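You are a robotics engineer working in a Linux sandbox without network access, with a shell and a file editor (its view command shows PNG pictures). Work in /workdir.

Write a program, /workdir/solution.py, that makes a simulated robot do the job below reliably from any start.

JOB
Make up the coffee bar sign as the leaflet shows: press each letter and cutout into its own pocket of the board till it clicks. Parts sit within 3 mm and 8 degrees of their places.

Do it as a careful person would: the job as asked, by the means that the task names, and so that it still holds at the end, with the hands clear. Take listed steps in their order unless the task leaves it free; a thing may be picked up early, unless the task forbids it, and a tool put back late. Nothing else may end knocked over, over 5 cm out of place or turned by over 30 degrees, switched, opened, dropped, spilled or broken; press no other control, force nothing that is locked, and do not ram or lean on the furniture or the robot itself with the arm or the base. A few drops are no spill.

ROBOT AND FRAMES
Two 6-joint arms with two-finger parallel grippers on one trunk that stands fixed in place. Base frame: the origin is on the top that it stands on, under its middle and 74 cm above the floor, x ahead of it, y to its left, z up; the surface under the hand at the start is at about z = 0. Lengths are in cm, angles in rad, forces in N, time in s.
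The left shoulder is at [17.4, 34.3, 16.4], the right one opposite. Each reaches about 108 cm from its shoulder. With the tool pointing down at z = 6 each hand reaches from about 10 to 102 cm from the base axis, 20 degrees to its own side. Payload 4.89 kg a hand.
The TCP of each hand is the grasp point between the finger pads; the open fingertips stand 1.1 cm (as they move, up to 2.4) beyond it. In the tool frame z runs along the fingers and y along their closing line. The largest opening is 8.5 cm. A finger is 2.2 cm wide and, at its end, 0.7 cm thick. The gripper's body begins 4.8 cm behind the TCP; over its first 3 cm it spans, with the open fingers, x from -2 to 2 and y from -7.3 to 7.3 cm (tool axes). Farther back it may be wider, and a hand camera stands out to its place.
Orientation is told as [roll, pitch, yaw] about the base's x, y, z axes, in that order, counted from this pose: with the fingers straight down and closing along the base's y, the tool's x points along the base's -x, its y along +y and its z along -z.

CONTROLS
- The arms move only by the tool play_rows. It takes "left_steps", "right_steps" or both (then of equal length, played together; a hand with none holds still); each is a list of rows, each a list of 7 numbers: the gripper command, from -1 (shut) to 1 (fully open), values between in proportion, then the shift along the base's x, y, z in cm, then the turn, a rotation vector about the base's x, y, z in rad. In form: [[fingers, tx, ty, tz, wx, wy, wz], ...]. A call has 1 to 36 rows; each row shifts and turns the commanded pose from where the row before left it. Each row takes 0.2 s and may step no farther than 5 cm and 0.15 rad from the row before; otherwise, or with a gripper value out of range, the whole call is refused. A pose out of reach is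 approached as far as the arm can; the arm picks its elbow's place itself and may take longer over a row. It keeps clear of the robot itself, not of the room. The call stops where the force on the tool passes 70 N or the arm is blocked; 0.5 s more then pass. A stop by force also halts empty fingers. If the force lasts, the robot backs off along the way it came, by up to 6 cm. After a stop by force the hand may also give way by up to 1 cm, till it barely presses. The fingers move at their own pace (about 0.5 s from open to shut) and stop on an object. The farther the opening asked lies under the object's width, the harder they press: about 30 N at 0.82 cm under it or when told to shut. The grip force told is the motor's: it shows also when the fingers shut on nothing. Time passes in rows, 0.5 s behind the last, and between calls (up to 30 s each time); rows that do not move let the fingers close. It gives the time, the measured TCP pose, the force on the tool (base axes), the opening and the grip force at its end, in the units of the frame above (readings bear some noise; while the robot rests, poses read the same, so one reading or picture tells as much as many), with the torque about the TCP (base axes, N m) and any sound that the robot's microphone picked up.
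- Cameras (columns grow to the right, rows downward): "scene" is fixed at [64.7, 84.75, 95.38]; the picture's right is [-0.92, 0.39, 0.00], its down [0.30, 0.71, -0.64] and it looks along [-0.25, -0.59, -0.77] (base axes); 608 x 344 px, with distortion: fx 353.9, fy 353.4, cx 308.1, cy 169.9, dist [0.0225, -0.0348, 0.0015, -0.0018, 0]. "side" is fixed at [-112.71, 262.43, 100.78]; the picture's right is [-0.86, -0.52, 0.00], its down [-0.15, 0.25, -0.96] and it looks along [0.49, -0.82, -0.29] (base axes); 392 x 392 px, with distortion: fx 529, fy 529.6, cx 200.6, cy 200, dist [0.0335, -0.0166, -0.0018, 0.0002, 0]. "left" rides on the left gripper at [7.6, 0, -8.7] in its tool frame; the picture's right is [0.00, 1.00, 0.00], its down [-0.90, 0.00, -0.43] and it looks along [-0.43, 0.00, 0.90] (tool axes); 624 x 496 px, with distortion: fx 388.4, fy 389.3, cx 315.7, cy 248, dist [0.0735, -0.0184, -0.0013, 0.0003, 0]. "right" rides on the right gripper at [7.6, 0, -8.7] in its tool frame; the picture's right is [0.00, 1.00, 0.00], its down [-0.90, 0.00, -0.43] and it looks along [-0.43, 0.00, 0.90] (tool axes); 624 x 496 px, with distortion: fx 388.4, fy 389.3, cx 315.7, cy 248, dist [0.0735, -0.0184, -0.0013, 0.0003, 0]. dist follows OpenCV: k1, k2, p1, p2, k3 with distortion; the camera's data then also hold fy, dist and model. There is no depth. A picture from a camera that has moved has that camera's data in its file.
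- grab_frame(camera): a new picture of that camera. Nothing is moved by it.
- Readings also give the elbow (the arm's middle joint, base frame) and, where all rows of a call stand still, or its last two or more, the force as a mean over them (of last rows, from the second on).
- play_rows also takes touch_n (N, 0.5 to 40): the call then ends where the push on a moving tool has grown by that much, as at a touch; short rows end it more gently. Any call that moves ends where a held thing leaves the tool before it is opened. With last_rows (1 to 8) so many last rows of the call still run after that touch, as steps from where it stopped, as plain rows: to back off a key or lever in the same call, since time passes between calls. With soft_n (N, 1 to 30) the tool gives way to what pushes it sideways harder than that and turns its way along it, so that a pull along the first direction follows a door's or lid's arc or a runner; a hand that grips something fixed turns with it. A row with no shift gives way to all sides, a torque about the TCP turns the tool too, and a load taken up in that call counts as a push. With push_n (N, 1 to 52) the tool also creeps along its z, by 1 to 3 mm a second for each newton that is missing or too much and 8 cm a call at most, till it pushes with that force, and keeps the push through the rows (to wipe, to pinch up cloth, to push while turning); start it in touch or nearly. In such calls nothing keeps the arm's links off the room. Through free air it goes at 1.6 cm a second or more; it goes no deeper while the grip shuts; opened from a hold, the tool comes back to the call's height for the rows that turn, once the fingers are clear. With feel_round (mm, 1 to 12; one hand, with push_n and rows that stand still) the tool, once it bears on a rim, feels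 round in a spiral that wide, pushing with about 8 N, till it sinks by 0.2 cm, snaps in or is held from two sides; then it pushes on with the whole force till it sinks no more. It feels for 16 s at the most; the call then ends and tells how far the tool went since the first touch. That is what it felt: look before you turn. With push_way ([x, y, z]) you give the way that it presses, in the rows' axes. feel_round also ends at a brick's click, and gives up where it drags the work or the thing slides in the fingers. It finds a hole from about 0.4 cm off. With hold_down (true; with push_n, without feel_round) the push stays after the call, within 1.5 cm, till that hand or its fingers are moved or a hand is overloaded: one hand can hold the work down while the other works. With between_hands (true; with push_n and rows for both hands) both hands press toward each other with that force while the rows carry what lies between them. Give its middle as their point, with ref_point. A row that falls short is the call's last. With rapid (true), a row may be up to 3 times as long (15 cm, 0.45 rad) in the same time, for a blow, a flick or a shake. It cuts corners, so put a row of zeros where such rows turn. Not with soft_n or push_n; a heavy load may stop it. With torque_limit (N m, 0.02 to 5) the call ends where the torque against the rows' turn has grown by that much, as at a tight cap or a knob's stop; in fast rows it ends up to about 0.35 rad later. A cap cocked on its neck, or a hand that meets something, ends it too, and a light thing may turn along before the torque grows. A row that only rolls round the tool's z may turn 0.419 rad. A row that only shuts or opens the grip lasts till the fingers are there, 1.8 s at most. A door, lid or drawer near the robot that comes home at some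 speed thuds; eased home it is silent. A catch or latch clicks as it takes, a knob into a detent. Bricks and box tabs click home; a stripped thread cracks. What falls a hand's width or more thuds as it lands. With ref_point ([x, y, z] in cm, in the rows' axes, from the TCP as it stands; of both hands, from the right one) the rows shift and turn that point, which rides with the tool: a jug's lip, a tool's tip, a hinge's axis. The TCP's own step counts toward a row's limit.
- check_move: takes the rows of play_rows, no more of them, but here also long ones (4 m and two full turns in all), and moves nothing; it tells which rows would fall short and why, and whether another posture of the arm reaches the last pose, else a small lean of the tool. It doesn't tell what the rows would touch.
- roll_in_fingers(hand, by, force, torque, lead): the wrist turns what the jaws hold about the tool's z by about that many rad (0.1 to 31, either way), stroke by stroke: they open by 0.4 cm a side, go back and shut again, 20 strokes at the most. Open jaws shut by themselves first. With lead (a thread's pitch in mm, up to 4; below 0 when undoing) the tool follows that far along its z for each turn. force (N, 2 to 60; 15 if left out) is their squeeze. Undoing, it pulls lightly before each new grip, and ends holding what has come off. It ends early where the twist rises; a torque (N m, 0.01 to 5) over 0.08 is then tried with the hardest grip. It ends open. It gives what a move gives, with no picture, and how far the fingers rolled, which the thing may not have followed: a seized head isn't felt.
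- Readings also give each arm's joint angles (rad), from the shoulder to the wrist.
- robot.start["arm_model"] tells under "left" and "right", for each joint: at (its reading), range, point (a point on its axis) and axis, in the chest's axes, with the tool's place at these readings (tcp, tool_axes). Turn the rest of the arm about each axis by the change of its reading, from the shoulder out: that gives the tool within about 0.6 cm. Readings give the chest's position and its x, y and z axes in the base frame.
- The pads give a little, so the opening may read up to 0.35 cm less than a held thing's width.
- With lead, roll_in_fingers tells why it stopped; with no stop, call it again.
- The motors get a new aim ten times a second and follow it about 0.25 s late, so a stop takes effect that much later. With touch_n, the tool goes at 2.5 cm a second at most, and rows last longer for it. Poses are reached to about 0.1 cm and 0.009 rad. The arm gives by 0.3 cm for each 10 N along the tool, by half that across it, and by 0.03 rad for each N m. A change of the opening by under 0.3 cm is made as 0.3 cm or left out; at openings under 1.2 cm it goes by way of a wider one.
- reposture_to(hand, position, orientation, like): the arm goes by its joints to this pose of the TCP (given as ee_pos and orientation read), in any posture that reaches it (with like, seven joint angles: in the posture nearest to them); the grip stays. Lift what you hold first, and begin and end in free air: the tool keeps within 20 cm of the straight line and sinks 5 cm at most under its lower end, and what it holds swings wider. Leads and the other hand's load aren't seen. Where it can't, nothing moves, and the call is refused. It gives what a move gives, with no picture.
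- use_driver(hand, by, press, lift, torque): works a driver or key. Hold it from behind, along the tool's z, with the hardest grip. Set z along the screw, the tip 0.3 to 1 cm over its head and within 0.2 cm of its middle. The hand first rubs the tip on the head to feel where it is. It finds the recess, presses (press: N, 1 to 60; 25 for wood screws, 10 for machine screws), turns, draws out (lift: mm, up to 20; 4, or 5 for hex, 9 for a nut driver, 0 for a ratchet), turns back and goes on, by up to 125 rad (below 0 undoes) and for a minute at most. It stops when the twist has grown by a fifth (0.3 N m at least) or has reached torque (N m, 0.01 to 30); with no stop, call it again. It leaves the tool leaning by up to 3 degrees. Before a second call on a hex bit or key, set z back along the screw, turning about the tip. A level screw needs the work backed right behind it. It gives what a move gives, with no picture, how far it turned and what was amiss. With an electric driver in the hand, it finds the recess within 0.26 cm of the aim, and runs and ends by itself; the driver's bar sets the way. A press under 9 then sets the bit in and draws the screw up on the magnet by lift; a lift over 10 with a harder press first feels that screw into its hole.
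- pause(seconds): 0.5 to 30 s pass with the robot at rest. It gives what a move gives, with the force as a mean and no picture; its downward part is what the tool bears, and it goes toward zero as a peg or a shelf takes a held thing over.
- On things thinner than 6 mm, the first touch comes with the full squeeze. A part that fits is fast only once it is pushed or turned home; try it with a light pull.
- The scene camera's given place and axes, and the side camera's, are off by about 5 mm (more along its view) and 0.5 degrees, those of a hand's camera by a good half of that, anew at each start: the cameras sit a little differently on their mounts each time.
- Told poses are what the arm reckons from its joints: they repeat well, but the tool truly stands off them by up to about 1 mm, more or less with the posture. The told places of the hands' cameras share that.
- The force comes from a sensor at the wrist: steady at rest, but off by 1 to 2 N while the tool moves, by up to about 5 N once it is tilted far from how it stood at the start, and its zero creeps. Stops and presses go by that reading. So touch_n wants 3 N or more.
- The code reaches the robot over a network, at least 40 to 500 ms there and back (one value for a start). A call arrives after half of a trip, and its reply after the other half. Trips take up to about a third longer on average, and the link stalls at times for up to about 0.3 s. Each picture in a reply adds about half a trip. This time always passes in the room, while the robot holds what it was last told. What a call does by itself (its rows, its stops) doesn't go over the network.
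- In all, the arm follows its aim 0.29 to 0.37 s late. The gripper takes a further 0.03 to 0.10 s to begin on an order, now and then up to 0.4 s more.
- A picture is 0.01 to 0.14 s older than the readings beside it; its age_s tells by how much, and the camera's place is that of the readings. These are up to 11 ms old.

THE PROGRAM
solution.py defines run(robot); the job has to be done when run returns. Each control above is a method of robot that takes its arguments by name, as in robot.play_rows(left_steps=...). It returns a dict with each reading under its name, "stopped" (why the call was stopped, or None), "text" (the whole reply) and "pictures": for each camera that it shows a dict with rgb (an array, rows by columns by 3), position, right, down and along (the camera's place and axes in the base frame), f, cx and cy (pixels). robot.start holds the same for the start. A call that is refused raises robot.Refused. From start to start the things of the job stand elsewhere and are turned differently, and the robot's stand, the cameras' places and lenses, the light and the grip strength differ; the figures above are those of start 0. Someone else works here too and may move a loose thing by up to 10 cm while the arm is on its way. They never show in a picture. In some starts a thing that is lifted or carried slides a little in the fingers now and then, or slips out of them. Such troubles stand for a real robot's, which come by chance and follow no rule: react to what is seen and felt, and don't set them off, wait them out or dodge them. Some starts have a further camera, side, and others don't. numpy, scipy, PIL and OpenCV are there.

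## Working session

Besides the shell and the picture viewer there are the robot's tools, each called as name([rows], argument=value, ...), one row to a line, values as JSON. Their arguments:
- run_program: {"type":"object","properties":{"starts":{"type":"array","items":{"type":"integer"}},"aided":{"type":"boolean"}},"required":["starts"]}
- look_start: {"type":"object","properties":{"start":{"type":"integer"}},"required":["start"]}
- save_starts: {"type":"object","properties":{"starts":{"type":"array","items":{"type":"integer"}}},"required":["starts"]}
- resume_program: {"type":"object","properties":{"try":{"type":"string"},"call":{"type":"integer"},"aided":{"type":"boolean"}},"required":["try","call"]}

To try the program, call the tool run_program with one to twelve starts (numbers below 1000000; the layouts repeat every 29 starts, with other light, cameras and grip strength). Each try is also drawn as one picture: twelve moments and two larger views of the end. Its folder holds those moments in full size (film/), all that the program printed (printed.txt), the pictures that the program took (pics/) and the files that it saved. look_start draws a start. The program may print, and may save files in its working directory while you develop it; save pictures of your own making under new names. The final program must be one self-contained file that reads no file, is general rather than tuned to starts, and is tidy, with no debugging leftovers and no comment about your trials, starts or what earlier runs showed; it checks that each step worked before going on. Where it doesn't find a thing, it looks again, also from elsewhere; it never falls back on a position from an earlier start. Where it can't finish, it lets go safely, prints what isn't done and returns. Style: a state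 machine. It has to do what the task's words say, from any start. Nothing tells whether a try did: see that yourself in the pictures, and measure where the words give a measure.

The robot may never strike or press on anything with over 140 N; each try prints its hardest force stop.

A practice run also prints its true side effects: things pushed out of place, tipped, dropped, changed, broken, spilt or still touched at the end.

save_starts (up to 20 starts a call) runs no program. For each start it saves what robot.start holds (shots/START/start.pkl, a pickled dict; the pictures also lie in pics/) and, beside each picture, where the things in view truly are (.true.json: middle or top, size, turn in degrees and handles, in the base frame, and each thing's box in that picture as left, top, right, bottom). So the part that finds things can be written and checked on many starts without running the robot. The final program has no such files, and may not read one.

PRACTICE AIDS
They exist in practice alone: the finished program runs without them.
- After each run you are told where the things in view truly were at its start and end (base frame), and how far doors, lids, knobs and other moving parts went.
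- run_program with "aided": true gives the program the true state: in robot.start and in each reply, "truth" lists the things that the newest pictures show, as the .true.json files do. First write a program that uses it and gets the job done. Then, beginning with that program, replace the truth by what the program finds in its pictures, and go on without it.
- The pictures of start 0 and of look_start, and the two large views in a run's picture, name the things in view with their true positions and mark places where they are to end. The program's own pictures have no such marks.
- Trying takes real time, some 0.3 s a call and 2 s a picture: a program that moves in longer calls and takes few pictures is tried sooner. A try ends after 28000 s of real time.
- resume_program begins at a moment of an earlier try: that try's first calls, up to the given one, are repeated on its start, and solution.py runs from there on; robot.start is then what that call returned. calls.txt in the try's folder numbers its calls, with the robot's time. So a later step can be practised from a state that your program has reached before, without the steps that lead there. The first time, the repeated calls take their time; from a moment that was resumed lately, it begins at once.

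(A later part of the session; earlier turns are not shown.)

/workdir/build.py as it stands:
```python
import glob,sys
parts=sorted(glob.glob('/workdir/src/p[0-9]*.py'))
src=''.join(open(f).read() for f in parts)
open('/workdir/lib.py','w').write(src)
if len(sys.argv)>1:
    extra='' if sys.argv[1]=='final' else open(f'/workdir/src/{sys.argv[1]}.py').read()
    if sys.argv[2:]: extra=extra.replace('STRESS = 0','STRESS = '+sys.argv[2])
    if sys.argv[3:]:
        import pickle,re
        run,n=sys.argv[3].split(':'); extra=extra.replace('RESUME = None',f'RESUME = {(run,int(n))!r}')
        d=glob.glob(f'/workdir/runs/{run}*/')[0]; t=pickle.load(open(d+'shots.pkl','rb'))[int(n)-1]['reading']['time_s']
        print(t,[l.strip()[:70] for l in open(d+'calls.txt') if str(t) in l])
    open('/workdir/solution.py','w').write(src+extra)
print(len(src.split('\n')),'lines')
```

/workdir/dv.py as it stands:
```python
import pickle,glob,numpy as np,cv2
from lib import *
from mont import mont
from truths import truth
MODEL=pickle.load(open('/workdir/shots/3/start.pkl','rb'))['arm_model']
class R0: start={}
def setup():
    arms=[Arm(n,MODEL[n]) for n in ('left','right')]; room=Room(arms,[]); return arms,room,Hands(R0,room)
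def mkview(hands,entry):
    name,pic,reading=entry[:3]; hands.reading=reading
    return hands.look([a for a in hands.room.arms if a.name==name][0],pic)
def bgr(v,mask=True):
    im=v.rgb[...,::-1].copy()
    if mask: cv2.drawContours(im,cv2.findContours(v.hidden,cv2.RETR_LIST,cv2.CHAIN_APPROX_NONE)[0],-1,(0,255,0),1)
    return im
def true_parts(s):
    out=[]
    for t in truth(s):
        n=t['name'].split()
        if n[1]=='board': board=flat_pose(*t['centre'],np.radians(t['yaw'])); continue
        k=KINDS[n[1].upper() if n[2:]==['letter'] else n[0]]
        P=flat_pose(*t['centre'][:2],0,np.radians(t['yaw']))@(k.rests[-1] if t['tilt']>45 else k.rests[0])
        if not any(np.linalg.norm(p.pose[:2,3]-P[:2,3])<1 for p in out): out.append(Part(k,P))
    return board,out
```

resume_program(try="023_start195", call=373)

```text
start 195: the program ran to its end; ended at 610 s after 39 calls; force stops 0; side effects: none; picture: runs/029_start195/film.png
truly, at the start (base frame, cm): sign board middle [29.2, 1.7, 0.9], turned 176.0 degrees; cream c letter middle [22.7, 43.3, 1.0], turned -13.0 degrees; cream o letter middle [16.9, -23.3, 1.0], turned 118.0 degrees; cream f letter middle [26.9, -41.4, 1.0], turned 97.0 degrees; cream f letter middle [24.4, 30.8, 1.0], turned 123.0 degrees; cream e letter middle [49.9, 41.9, 1.0], turned 92.0 degrees; cream e letter middle [41.5, 38.0, 1.0], turned 95.0 degrees; yellow b letter middle [36.4, -33.6, 1.0], turned -165.0 degrees; yellow a letter middle [45.2, -37.8, 1.0], turned 61.0 degrees; yellow r letter middle [29.4, -33.9, 1.0], turned -166.0 degrees; cup cutout middle [37.9, 22.3, 1.0], turned -32.0 degrees; saucer cutout middle [50.1, 29.4, 0.6], turned -60.0 degrees; steam cutout middle [52.9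, -21.4, 1.0], turned 71.0 degrees; steam cutout middle [51.8, -28.7, 1.0], turned 113.0 degrees; steam cutout middle [30.3, 17.9, 1.0], turned -148.0 degrees; bean cutout middle [14.9, 34.1, 1.0], turned -23.0 degrees
truly, at the end (base frame, cm): sign board middle [29.2, 1.6, 0.9], turned 175.0 degrees; cream c letter middle [40.1, -6.5, 2.3], turned 176.0 degrees; cream o letter middle [35.5, -6.2, 2.3], turned 176.0 degrees; cream f letter middle [31.0, -5.8, 2.3], turned 175.0 degrees; cream e letter middle [17.2, -4.7, 2.3], turned 175.0 degrees; cream e letter middle [21.8, -5.1, 2.3], turned 176.0 degrees; yellow b letter middle [40.7, 1.1, 2.3], turned 175.0 degrees; yellow a letter middle [36.1, 1.4, 2.3], turned 176.0 degrees; yellow r letter middle [31.6, 1.8, 2.3], turned 175.0 degrees; cup cutout middle [20.9, 8.0, 2.3], turned 176.0 degrees; saucer cutout middle [21.8, 11.3, 2.3], turned 176.0 degrees; steam cutout middle [18.4, 2.4, 2.3], turned -4.0 degrees; steam cutout middle [21.1, 2.2, 2.3], turned 176.0 degrees; steam cutout middle [23.7, 2.0, 2.3], turned 176.0 degrees; bean cutout middle [33.8, 8.5, 2.3], turned -4.0 degrees
16 of 16 parts are seated.
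robot time 610.4 pictures 9 cpu 5
```

```bash
cd /workdir && cut -c1-170 runs/029_start195/log.txt | head -40
```

```text
survey [0 C] cpu=2
approach [15 bean] cpu=2
   play r n=1  t=554.5 at [16.68, 34.27, 9.37] F=[-2.7, -0.6, -0.6] op=4.28  
   play r n=24  t=560.1 at [18.52, 34.37, 9.87] F=[-1.4, -0.9, -1.3] op=4.28  
look_below [15 bean] cpu=2
   look #1 right
      note_parts bean:0.73@[14.9, 34.1]
approach [15 bean] cpu=3
take [15 bean] cpu=3 w=2.5 op=3.3 pocket=None tilt=35
   play r n=16 {'touch_n': 6} t=564.9 at [16.25, 34.29, 2.95] F=[-1.1, 0.1, 0.3] op=3.28  
   look #2 right
      near fit [-0.253, -0.059, -0.022, 0.001, -0.003, -0.033] 0.72 28
   play r n=1  t=566.2 at [16.25, 34.29, 2.96] F=[-1.2, -0.5, 0.6] op=2.45  
   look #3 right
      near fit [-0.051, -0.011, -0.011, 0.001, -0.003, -0.008] 0.64 21
carry [15 bean] cpu=3
   play r n=3  t=567.7 at [17.7, 34.47, 7.42] F=[-1.0, -0.4, -1.3] op=2.45  
   play r n=5  t=569.4 at [31.38, 22.43, 7.38] F=[-1.5, -0.9, -1.1] op=2.45  
set_down [15 bean] cpu=3
   play r n=22 {'touch_n': 4} t=574.2 at [31.38, 22.6, 2.93] F=[-0.8, -0.7, 1.2] op=2.45 stopped in row 22 (right hand): the force on the tool changed by as much as 
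   play r n=1  t=575.3 at [31.38, 22.6, 2.92] F=[-1.1, -0.7, 0.1] op=3.31  
   play r n=2  t=576.4 at [31.36, 22.62, 6.89] F=[-1.4, -1.3, -1.0] op=3.31  
approach [15 bean] cpu=3
   play r n=1  t=577.6 at [31.36, 22.63, 6.91] F=[-1.6, -1.0, -0.5] op=4.32  
   play r n=6  t=579.6 at [29.74, 22.56, 10.36] F=[0.8, -0.1, -0.3] op=4.32  
look_below [15 bean] cpu=4
   look #4 right
      note_parts bean:0.77@[29.9, 22.6]
approach [15 bean] cpu=4
take [15 bean] cpu=4 w=2.5 op=4.3 pocket=15 tilt=0
   play r n=16 {'touch_n': 6} t=584.1 at [29.98, 22.62, 3.35] F=[1.1, -0.7, -0.2] op=4.32  
   look #5 right
      near fit [0.085, -0.007, -0.016, -0.0, 0.0, 0.034] 0.56 29
   play r n=1  t=585.6 at [29.99, 22.61, 3.37] F=[1.1, -0.7, 0.2] op=2.45  
   look #6 right
      near fit [0.002, -0.04, -0.004, -0.0, 0.0, 0.001] 0.38 17
carry [15 bean] cpu=4
   play r n=3  t=587.0 at [29.97, 22.61, 7.85] F=[0.4, -0.4, -0.6] op=2.45  
   play r n=5  t=588.7 at [33.81, 8.49, 7.78] F=[0.0, 0.1, -0.4] op=2.45  
align [15 bean] cpu=4
```

```bash
cd /workdir && python t_plan.py 1 2>&1 | grep -E "FAIL|NOSEAT|NOPRESS|way|Error|Trace" ; echo done; python build.py dev_log
```

```text
16 O:L35/35!way1>L F:L35/35>L E:R15/15>R R:R15/15w3.6>R sa:L45/45w5.6>L | L>R35/55w5.6>Rw1.9>L45/45w5.6>L cu:Lw5.72 7s
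done
2192 lines
```

run_program(starts=[194,196,197,198,199,200,201])

```text
start 194: the program ran to its end; ended at 664 s after 442 calls; force stops 0; side effects: none; picture: runs/030_start194/film.png
truly, at the start (base frame, cm): sign board middle [33.2, 6.6, 0.9], turned 90.0 degrees; cream c letter middle [43.8, 32.1, 1.0], turned 166.0 degrees; cream o letter middle [34.2, -35.4, 1.0], turned -168.0 degrees; cream f letter middle [31.0, -27.6, 1.0], turned 84.0 degrees; cream f letter middle [29.0, 37.9, 1.0], turned -121.0 degrees; cream e letter middle [30.4, 46.5, 1.0], turned 66.0 degrees; cream e letter middle [29.6, 29.9, 1.0], turned 55.0 degrees; yellow b letter middle [23.9, -35.3, 1.0], turned -28.0 degrees; yellow a letter middle [44.6, -36.0, 1.0], turned 91.0 degrees; yellow r letter middle [38.4, -24.3, 1.0], turned 126.0 degrees; cup cutout middle [58.5, 29.0, 1.0], turned 167.0 degrees; saucer cutout middle [38.5, 28.5, 0.6], turned 100.0 degrees; steam cutout middle [17.0, -32.6, 1.0], turned 57.0 degrees; steam cutout middle [51.8, 0.9, 1.0], turned -21.0 degrees; steam cutout middle [10.6, 13.5, 1.0], turned -34.0 degrees; bean cutout middle [20.6, 39.4, 1.0], turned -175.0 degrees
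truly, at the end (base frame, cm): sign board middle [33.3, 6.5, 0.9], turned 90.0 degrees; cream c letter middle [26.1, -5.0, 2.3], turned 90.0 degrees; cream o letter middle [26.1, -0.4, 2.3], turned -89.0 degrees; cream f letter middle [26.1, 4.2, 2.3], turned 91.0 degrees; cream f letter middle [26.0, 8.8, 2.3], turned 90.0 degrees; cream e letter middle [26.0, 18.0, 2.3], turned 90.0 degrees; cream e letter middle [26.0, 13.4, 2.3], turned 90.0 degrees; yellow b letter middle [33.7, -5.0, 2.3], turned 90.0 degrees; yellow a letter middle [33.7, -0.4, 2.3], turned 91.0 degrees; yellow r letter middle [33.7, 4.2, 2.3], turned 90.0 degrees; cup cutout middle [39.0, 15.4, 2.3], turned 90.0 degrees; saucer cutout middle [42.3, 14.8, 2.3], turned 90.0 degrees; steam cutout middle [33.2, 17.4, 2.3], turned 90.0 degrees; steam cutout middle [33.2, 12.0, 2.3], turned -90.0 degrees; steam cutout middle [33.2, 14.7, 2.3], turned -90.0 degrees; bean cutout middle [40.6, 2.6, 2.3], turned 91.0 degrees
t=478 #72 steam: the part slipped from the fingers
16 of 16 parts are seated.
robot time 663.8 pictures 100 cpu 46

start 196: the program ran to its end; ended at 815 s after 460 calls; force stops 0; side effects: none; picture: runs/030_start196/film.png
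truly, at the start (base frame, cm): sign board middle [30.9, 10.8, 0.9], turned 4.0 degrees; cream c letter middle [18.1, 29.2, 1.0], turned 171.0 degrees; cream o letter middle [42.6, -22.8, 1.0], turned -132.0 degrees; cream f letter middle [41.6, -37.6, 1.0], turned -176.0 degrees; cream f letter middle [30.9, 42.2, 1.0], turned -159.0 degrees; cream e letter middle [58.3, 35.9, 1.0], turned 124.0 degrees; cream e letter middle [34.4, 55.2, 1.0], turned 34.0 degrees; yellow b letter middle [51.0, -14.2, 1.0], turned -67.0 degrees; yellow a letter middle [13.9, -11.9, 1.0], turned 125.0 degrees; yellow r letter middle [42.2, -8.3, 1.0], turned 99.0 degrees; cup cutout middle [39.1, 42.1, 1.0], turned 63.0 degrees; saucer cutout middle [41.5, 33.8, 0.6], turned -113.0 degrees; steam cutout middle [52.8, -6.7, 1.0], turned -12.0 degrees; steam cutout middle [24.6, -22.1, 1.0], turned -161.0 degrees; steam cutout middle [32.1, 36.4, 1.0], turned 99.0 degrees; bean cutout middle [24.7, 33.7, 1.0], turned 76.0 degrees
truly, at the end (base frame, cm): sign board middle [31.0, 10.7, 0.9], turned 4.0 degrees; cream c letter middle [19.0, 17.0, 2.3], turned 5.0 degrees; cream o letter middle [23.6, 17.4, 2.3], turned -176.0 degrees; cream f letter middle [28.2, 17.7, 2.3], turned 4.0 degrees; cream f letter middle [32.7, 18.1, 2.3], turned 4.0 degrees; cream e letter middle [37.3, 18.4, 2.3], turned 4.0 degrees; cream e letter middle [41.9, 18.8, 2.3], turned 4.0 degrees; yellow b letter middle [19.6, 9.4, 2.3], turned 4.0 degrees; yellow a letter middle [24.1, 9.8, 2.3], turned 4.0 degrees; yellow r letter middle [28.7, 10.1, 2.3], turned 4.0 degrees; cup cutout middle [40.2, 5.6, 2.3], turned 4.0 degrees; saucer cutout middle [39.9, 2.2, 2.3], turned 4.0 degrees; steam cutout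 middle [36.5, 11.1, 2.3], turned 4.0 degrees; steam cutout middle [41.9, 11.5, 2.3], turned -176.0 degrees; steam cutout middle [39.2, 11.3, 2.3], turned 4.0 degrees; bean cutout middle [27.6, 3.1, 2.3], turned -177.0 degrees
t=443 #56 saucer: the part did not click
16 of 16 parts are seated.
robot time 814.7 pictures 96 cpu 44

start 197: the program ran to its end; ended at 820 s after 465 calls; force stops 0; side effects: none; picture: runs/030_start197/film.png
truly, at the start (base frame, cm): sign board middle [35.6, -21.4, 0.9], turned -93.0 degrees; cream c letter middle [14.7, 2.8, 1.0], turned -101.0 degrees; cream o letter middle [38.4, -51.0, 1.0], turned -131.0 degrees; cream f letter middle [16.8, -24.6, 1.0], turned -18.0 degrees; cream f letter middle [25.1, 10.8, 1.0], turned 37.0 degrees; cream e letter middle [47.2, 7.2, 1.0], turned -99.0 degrees; cream e letter middle [33.0, 3.0, 1.0], turned -177.0 degrees; yellow b letter middle [36.1, -68.3, 1.0], turned 11.0 degrees; yellow a letter middle [25.6, -41.8, 1.0], turned 113.0 degrees; yellow r letter middle [18.9, -62.7, 1.0], turned -23.0 degrees; cup cutout middle [45.1, 24.1, 1.0], turned 88.0 degrees; saucer cutout middle [47.4, 15.7, 0.6], turned -29.0 degrees; steam cutout middle [34.9, -59.9, 1.0], turned -48.0 degrees; steam cutout middle [30.8, -48.0, 1.0], turned -34.0 degrees; steam cutout middle [39.5, 5.2, 1.0], turned 176.0 degrees; bean cutout middle [15.7, 19.9, 1.0], turned 15.0 degrees
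truly, at the end (base frame, cm): sign board middle [35.8, -21.5, 0.9], turned -93.0 degrees; cream c letter middle [43.6, -10.4, 2.3], turned -93.0 degrees; cream o letter middle [43.3, -15.0, 2.3], turned -93.0 degrees; cream f letter middle [42.9, -24.2, 2.3], turned -93.0 degrees; cream f letter middle [43.1, -19.6, 2.3], turned -93.0 degrees; cream e letter middle [42.7, -28.8, 2.3], turned -93.0 degrees; cream e letter middle [42.4, -33.4, 2.3], turned -93.0 degrees; yellow b letter middle [36.0, -10.0, 2.3], turned -93.0 degrees; yellow a letter middle [35.8, -14.6, 2.3], turned -92.0 degrees; yellow r letter middle [35.5, -19.2, 2.3], turned -93.0 degrees; cup cutout middle [29.6, -30.0, 2.3], turned -93.0 degrees; saucer cutout middle [26.3, -29.3, 2.3], turned -93.0 degrees; steam cutout middle [35.3, -32.4, 2.3], turned 87.0 degrees; steam cutout middle [35.4, -29.7, 2.3], turned 87.0 degrees; steam cutout middle [35.5, -27.0, 2.3], turned -93.0 degrees; bean cutout middle [28.7, -17.2, 2.3], turned -93.0 degrees
t=212 #28 F: the part slipped from the fingers
t=483 #62 saucer: the part slipped from the fingers
t=771 #96 bean: the part slipped from the fingers
16 of 16 parts are seated.
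robot time 819.9 pictures 103 cpu 46

start 198: the program ran to its end; ended at 999 s after 527 calls; force stops 0; side effects: none; picture: runs/030_start198/film.png
truly, at the start (base frame, cm): sign board middle [36.0, 5.0, 0.9], turned -90.0 degrees; cream c letter middle [27.1, 26.2, 1.0], turned 88.0 degrees; cream o letter middle [45.1, -20.5, 1.0], turned -174.0 degrees; cream f letter middle [43.6, -35.0, 1.0], turned 107.0 degrees; cream f letter middle [28.5, 38.8, 1.0], turned 4.0 degrees; cream e letter middle [19.1, 18.2, 1.0], turned 74.0 degrees; cream e letter middle [40.6, 50.3, 1.0], turned 77.0 degrees; yellow b letter middle [27.2, -15.4, 1.0], turned -112.0 degrees; yellow a letter middle [36.9, -19.1, 1.0], turned 1.0 degrees; yellow r letter middle [51.5, -3.9, 1.0], turned -10.0 degrees; cup cutout middle [32.5, 54.2, 1.0], turned 14.0 degrees; saucer cutout middle [52.1, 41.3, 0.6], turned 78.0 degrees; steam cutout middle [32.5, -26.7, 1.0], turned -156.0 degrees; steam cutout middle [19.1, -24.6, 1.0], turned -138.0 degrees; steam cutout middle [32.7, 25.3, 1.0], turned 175.0 degrees; bean cutout middle [18.0, 3.9, 1.0], turned -39.0 degrees
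truly, at the end (base frame, cm): sign board middle [36.2, 5.0, 0.9], turned -90.0 degrees; cream c letter middle [43.4, 16.5, 2.3], turned -90.0 degrees; cream o letter middle [43.4, 11.9, 2.3], turned -90.0 degrees; cream f letter middle [43.4, 2.7, 2.3], turned -90.0 degrees; cream f letter middle [43.4, 7.3, 2.3], turned -90.0 degrees; cream e letter middle [43.4, -1.9, 2.3], turned -90.0 degrees; cream e letter middle [43.4, -6.5, 2.3], turned -90.0 degrees; yellow b letter middle [35.8, 16.5, 2.3], turned -90.0 degrees; yellow a letter middle [35.8, 11.9, 2.3], turned -90.0 degrees; yellow r letter middle [35.8, 7.3, 2.3], turned -90.0 degrees; cup cutout middle [30.4, -3.8, 2.3], turned -90.0 degrees; saucer cutout middle [27.1, -3.2, 2.3], turned -90.0 degrees; steam cutout middle [36.2, -0.5, 2.3], turned -90.0 degrees; steam cutout middle [36.2, -5.9, 2.3], turned -90.0 degrees; steam cutout middle [36.2, -3.2, 2.3], turned 90.0 degrees; bean cutout middle [28.9, 15.0, 2.3], turned -90.0 degrees
t=218 #27 E: the part slipped from the fingers
t=570 #64 saucer: the part did not click
t=746 #81 cup: the part has turned in the fingers
16 of 16 parts are seated.
robot time 998.9 pictures 110 cpu 56

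start 199: the program ran to its end; ended at 754 s after 485 calls; force stops 0; side effects: none; picture: runs/030_start199/film.png
truly, at the start (base frame, cm): sign board middle [38.9, -0.7, 0.9], turned -94.0 degrees; cream c letter middle [32.6, 21.8, 1.0], turned -67.0 degrees; cream o letter middle [52.4, -31.7, 1.0], turned -157.0 degrees; cream f letter middle [32.3, -28.5, 1.0], turned 77.0 degrees; cream f letter middle [20.5, 11.7, 1.0], turned 61.0 degrees; cream e letter middle [15.2, 31.8, 1.0], turned -178.0 degrees; cream e letter middle [40.7, 35.6, 1.0], turned -71.0 degrees; yellow b letter middle [36.3, -44.1, 1.0], turned -152.0 degrees; yellow a letter middle [31.6, -21.5, 1.0], turned -43.0 degrees; yellow r letter middle [18.0, -14.7, 1.0], turned -32.0 degrees; cup cutout middle [51.0, 24.3, 1.0], turned -87.0 degrees; saucer cutout middle [41.4, 24.8, 0.6], turned 55.0 degrees; steam cutout middle [4.3, -12.5, 1.0], turned -5.0 degrees; steam cutout middle [13.4, -26.4, 1.0], turned -23.0 degrees; steam cutout middle [33.0, 31.9, 1.0], turned -50.0 degrees; bean cutout middle [16.2, 0.8, 1.0], turned -45.0 degrees
truly, at the end (base frame, cm): sign board middle [39.0, -0.7, 0.9], turned -94.0 degrees; cream c letter middle [47.0, 10.3, 2.3], turned -94.0 degrees; cream o letter middle [46.6, 5.7, 2.3], turned -94.0 degrees; cream f letter middle [46.3, 1.1, 2.3], turned -94.0 degrees; cream f letter middle [46.0, -3.5, 2.3], turned -94.0 degrees; cream e letter middle [45.7, -8.1, 2.3], turned -94.0 degrees; cream e letter middle [45.4, -12.7, 2.3], turned -94.0 degrees; yellow b letter middle [39.4, 10.8, 2.3], turned -94.0 degrees; yellow a letter middle [39.1, 6.2, 2.3], turned -94.0 degrees; yellow r letter middle [38.7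, 1.6, 2.3], turned -94.0 degrees; cup cutout middle [32.6, -9.1, 2.3], turned -94.0 degrees; saucer cutout middle [29.3, -8.3, 2.3], turned -94.0 degrees; steam cutout middle [38.4, -8.9, 2.3], turned -94.0 degrees; steam cutout middle [38.2, -11.6, 2.3], turned -94.0 degrees; steam cutout middle [38.6, -6.2, 2.3], turned -94.0 degrees; bean cutout middle [32.0, 3.8, 2.3], turned -93.0 degrees
t=438 #66 saucer: the part did not click
16 of 16 parts are seated.
robot time 753.6 pictures 106 cpu 56

start 200: the program ran to its end; ended at 785 s after 446 calls; force stops 0; side effects: letter sign leaflet is still touched; picture: runs/030_start200/film.png
truly, at the start (base frame, cm): sign board middle [36.0, -10.0, 0.9], turned -90.0 degrees; cream c letter middle [16.4, -8.5, 1.0], turned -129.0 degrees; cream o letter middle [56.8, -43.4, 1.0], turned 78.0 degrees; cream f letter middle [27.1, -44.9, 1.0], turned 162.0 degrees; cream f letter middle [8.7, 25.8, 1.0], turned -171.0 degrees; cream e letter middle [35.3, 25.1, 1.0], turned 81.0 degrees; cream e letter middle [37.6, 41.6, 1.0], turned 48.0 degrees; yellow b letter middle [43.6, -31.6, 1.0], turned -41.0 degrees; yellow a letter middle [17.2, -21.0, 1.0], turned 119.0 degrees; yellow r letter middle [26.0, -30.1, 1.0], turned -108.0 degrees; cup cutout middle [43.4, 13.7, 1.0], turned 77.0 degrees; saucer cutout middle [36.0, 16.2, 0.6], turned 82.0 degrees; steam cutout middle [45.5, -42.8, 1.0], turned -136.0 degrees; steam cutout middle [13.4, -30.1, 1.0], turned -73.0 degrees; steam cutout middle [18.5, 11.6, 1.0], turned 63.0 degrees; bean cutout middle [17.2, 6.3, 1.0], turned -37.0 degrees
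truly, at the end (base frame, cm): sign board middle [36.2, -10.0, 0.9], turned -90.0 degrees; cream c letter middle [43.4, 1.5, 2.3], turned -90.0 degrees; cream o letter middle [43.4, -3.1, 2.3], turned 90.0 degrees; cream f letter middle [43.4, -7.7, 2.3], turned -90.0 degrees; cream f letter middle [43.4, -12.3, 2.3], turned -90.0 degrees; cream e letter middle [43.4, -21.5, 2.3], turned -90.0 degrees; cream e letter middle [43.4, -16.9, 2.3], turned -90.0 degrees; yellow b letter middle [35.8, 1.5, 2.3], turned -90.0 degrees; yellow a letter middle [35.8, -3.1, 2.3], turned -90.0 degrees; yellow r letter middle [35.8, -7.7, 2.3], turned -91.0 degrees; cup cutout middle [30.4, -18.8, 2.3], turned -91.0 degrees; saucer cutout middle [27.1, -18.2, 2.3], turned -90.0 degrees; steam cutout middle [36.2, -18.2, 2.3], turned -90.0 degrees; steam cutout middle [36.2, -20.9, 2.3], turned -90.0 degrees; steam cutout middle [36.2, -15.5, 2.3], turned 90.0 degrees; bean cutout middle [28.9, 0.0, 2.3], turned -88.0 degrees
16 of 16 parts are seated.
robot time 784.9 pictures 98 cpu 43

start 201: the program ran to its end; ended at 836 s after 485 calls; force stops 0; side effects: none; picture: runs/030_start201/film.png
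truly, at the start (base frame, cm): sign board middle [34.5, -3.9, 0.9], turned -89.0 degrees; cream c letter middle [36.4, 25.1, 1.0], turned -16.0 degrees; cream o letter middle [35.5, -29.3, 1.0], turned -158.0 degrees; cream f letter middle [41.0, -39.6, 1.0], turned -37.0 degrees; cream f letter middle [13.0, 24.5, 1.0], turned -30.0 degrees; cream e letter middle [58.2, 40.6, 1.0], turned -27.0 degrees; cream e letter middle [29.2, 35.5, 1.0], turned -33.0 degrees; yellow b letter middle [19.6, -32.2, 1.0], turned 93.0 degrees; yellow a letter middle [13.0, -11.8, 1.0], turned -107.0 degrees; yellow r letter middle [46.4, -25.0, 1.0], turned -80.0 degrees; cup cutout middle [39.4, 38.9, 1.0], turned 7.0 degrees; saucer cutout middle [50.0, 13.7, 0.6], turned 72.0 degrees; steam cutout middle [51.3, -6.3, 1.0], turned -78.0 degrees; steam cutout middle [18.1, -24.8, 1.0], turned 46.0 degrees; steam cutout middle [13.2, 31.3, 1.0], turned 154.0 degrees; bean cutout middle [46.3, 50.8, 1.0], turned -113.0 degrees
truly, at the end (base frame, cm): sign board middle [34.5, -4.0, 0.9], turned -89.0 degrees; cream c letter middle [41.5, 7.6, 2.3], turned -89.0 degrees; cream o letter middle [41.6, 3.1, 2.3], turned -89.0 degrees; cream f letter middle [41.7, -1.5, 2.3], turned -89.0 degrees; cream f letter middle [41.8, -6.1, 2.3], turned -89.0 degrees; cream e letter middle [41.9, -10.7, 2.3], turned -89.0 degrees; cream e letter middle [42.0, -15.3, 2.3], turned -89.0 degrees; yellow b letter middle [33.9, 7.5, 2.3], turned -89.0 degrees; yellow a letter middle [34.0, 2.9, 2.3], turned -89.0 degrees; yellow r letter middle [34.1, -1.7, 2.3], turned -89.0 degrees; cup cutout middle [28.9, -12.9, 2.3], turned -89.0 degrees; saucer cutout middle [25.6, -12.4, 2.3], turned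 -88.0 degrees; steam cutout middle [34.7, -9.5, 2.3], turned -89.0 degrees; steam cutout middle [34.7, -12.2, 2.3], turned 92.0 degrees; steam cutout middle [34.8, -14.9, 2.3], turned 91.0 degrees; bean cutout middle [27.2, -0.2, 2.3], turned 90.0 degrees
t=457 #60 saucer: the part did not click
16 of 16 parts are seated.
robot time 835.5 pictures 102 cpu 44
```

```bash
cd /workdir && head -32 runs/030_start200/log.txt | cut -c1-170; tail -8 runs/030_start200/log.txt | cut -c1-200; ls runs/030_start200/ runs/030_start200/film
```

```text
survey [0 C] cpu=1
   play l n=7  t=2.5 at [64.47, 5.51, 38.01] F=[-0.3, -0.3, 0.1] op=8.53  
   play r n=4  t=4.3 at [48.79, -47.52, 38.0] F=[0.5, -0.5, -0.4] op=8.53  
   play r n=7  t=6.7 at [43.99, -28.62, 52.0] F=[0.5, -0.2, 0.1] op=8.53  
   play l n=6  t=8.8 at [43.03, 0.48, 36.05] F=[-0.5, 0.7, 1.0] op=8.53  
   look #1 left
      fit_board [-0.117, -0.093, -0.091, 0.0, 0.002, 0.03] 0.84 755
      fit_board [-0.117, -0.093, -0.092, 0.0, 0.002, -0.03] 0.84 756
      fit_board [-0.117, -0.093, -0.092, 0.0, 0.002, 0.09] 0.84 756
      fit_board [-0.117, -0.093, -0.091, 0.0, 0.002, -0.09] 0.84 756
   play l n=5  t=11.5 at [55.88, -6.04, 45.21] F=[-0.8, 0.1, 1.2] op=8.53  
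   look #2 left
      find_leaflet [52.8, -6.7] 0.01 0.62
      note_parts E:0.80@[35.3, 24.9] C:0.92@[16.3, -8.5] saucer:0.94@[36.0, 16.0]z[0.0, 1.0, -0.0, 0.6] cup:0.88@[43.3, 13.5] A:0.59@[17.0, -21.0] R:0.70@[25.8, -30.1]
      note_parts steam:0.79@[45.2, -42.8] O:0.73@[56.4, -43.4] B:0.71@[43.4, -31.6]
   play l n=8  t=19.1 at [33.15, 7.24, 36.02] F=[-0.5, 1.8, 1.3] op=8.53  
   look #3 left
      note_parts steam:0.84@[18.4, 11.5] bean:0.86@[17.0, 6.2] F:0.89@[8.5, 25.7] E:0.89@[37.3, 41.3] E:0.83@[35.1, 24.9] saucer:0.94@[35.8, 16.1]z[0.0, 1.0, -0.0, 0.6] c
   play l n=8  t=23.6 at [43.97, 28.54, 52.03] F=[0.1, 0.3, 0.7] op=8.53  
   play r n=6  t=25.7 at [33.48, -29.32, 35.96] F=[0.7, 0.2, 0.7] op=8.53  
   look #4 right
      note_parts steam:0.82@[12.8, -30.2] steam:0.87@[45.2, -43.0] F:0.81@[26.7, -45.1] O:0.76@[56.6, -43.7] R:0.73@[25.7, -30.2] B:0.71@[43.3, -31.8]
   play r n=6  t=29.2 at [44.01, -28.61, 52.07] F=[-0.1, -0.5, -0.1] op=8.53  
   play l n=6  t=31.4 at [59.95, 28.67, 35.93] F=[0.3, 0.3, 1.9] op=8.53  
   look #5 left
      note_parts cup:0.81@[43.4, 13.6]
   play l n=6  t=34.8 at [43.99, 28.55, 52.02] F=[0.3, 0.5, 0.5] op=8.53  
   play r n=6  t=36.9 at [60.05, -28.58, 36.02] F=[0.0, -0.8, 0.4] op=8.53  
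   look #6 right
      note_parts steam:0.72@[44.9, -43.0] O:0.80@[56.3, -43.6] B:0.70@[42.9, -31.7]
   play r n=8  t=40.6 at [30.62, -20.42, 36.01] F=[0.0, -0.8, -0.9] op=8.53  
   look #7 right
      is_seated 15 True
   play r n=18  t=777.7 at [36.25, -11.77, 22.84] F=[0.3, -0.3, 0.4] op=8.53  
   look #98 right
      fit_board [0.053, 0.049, 0.019, -0.001, 0.002, 0.002] 0.79 575
      is_seated 14 True
finish [15 bean] cpu=43
   play r n=13  t=781.8 at [48.81, -47.55, 31.11] F=[0.4, -0.1, 0.0] op=8.53  
   play l n=11  t=784.9 at [64.49, 5.5, 24.93] F=[0.0, 0.0, 1.0] op=4.45  
runs/030_start200/:
calls.txt
film
film.png
log.txt
pics
printed.txt
shots.pkl
solution.py

runs/030_start200/film:
00_0s.png
01_37s.png
02_64s.png
03_98s.png
04_130s.png
05_184s.png
06_235s.png
07_331s.png
08_410s.png
09_575s.png
10_671s.png
11_785s.png
```

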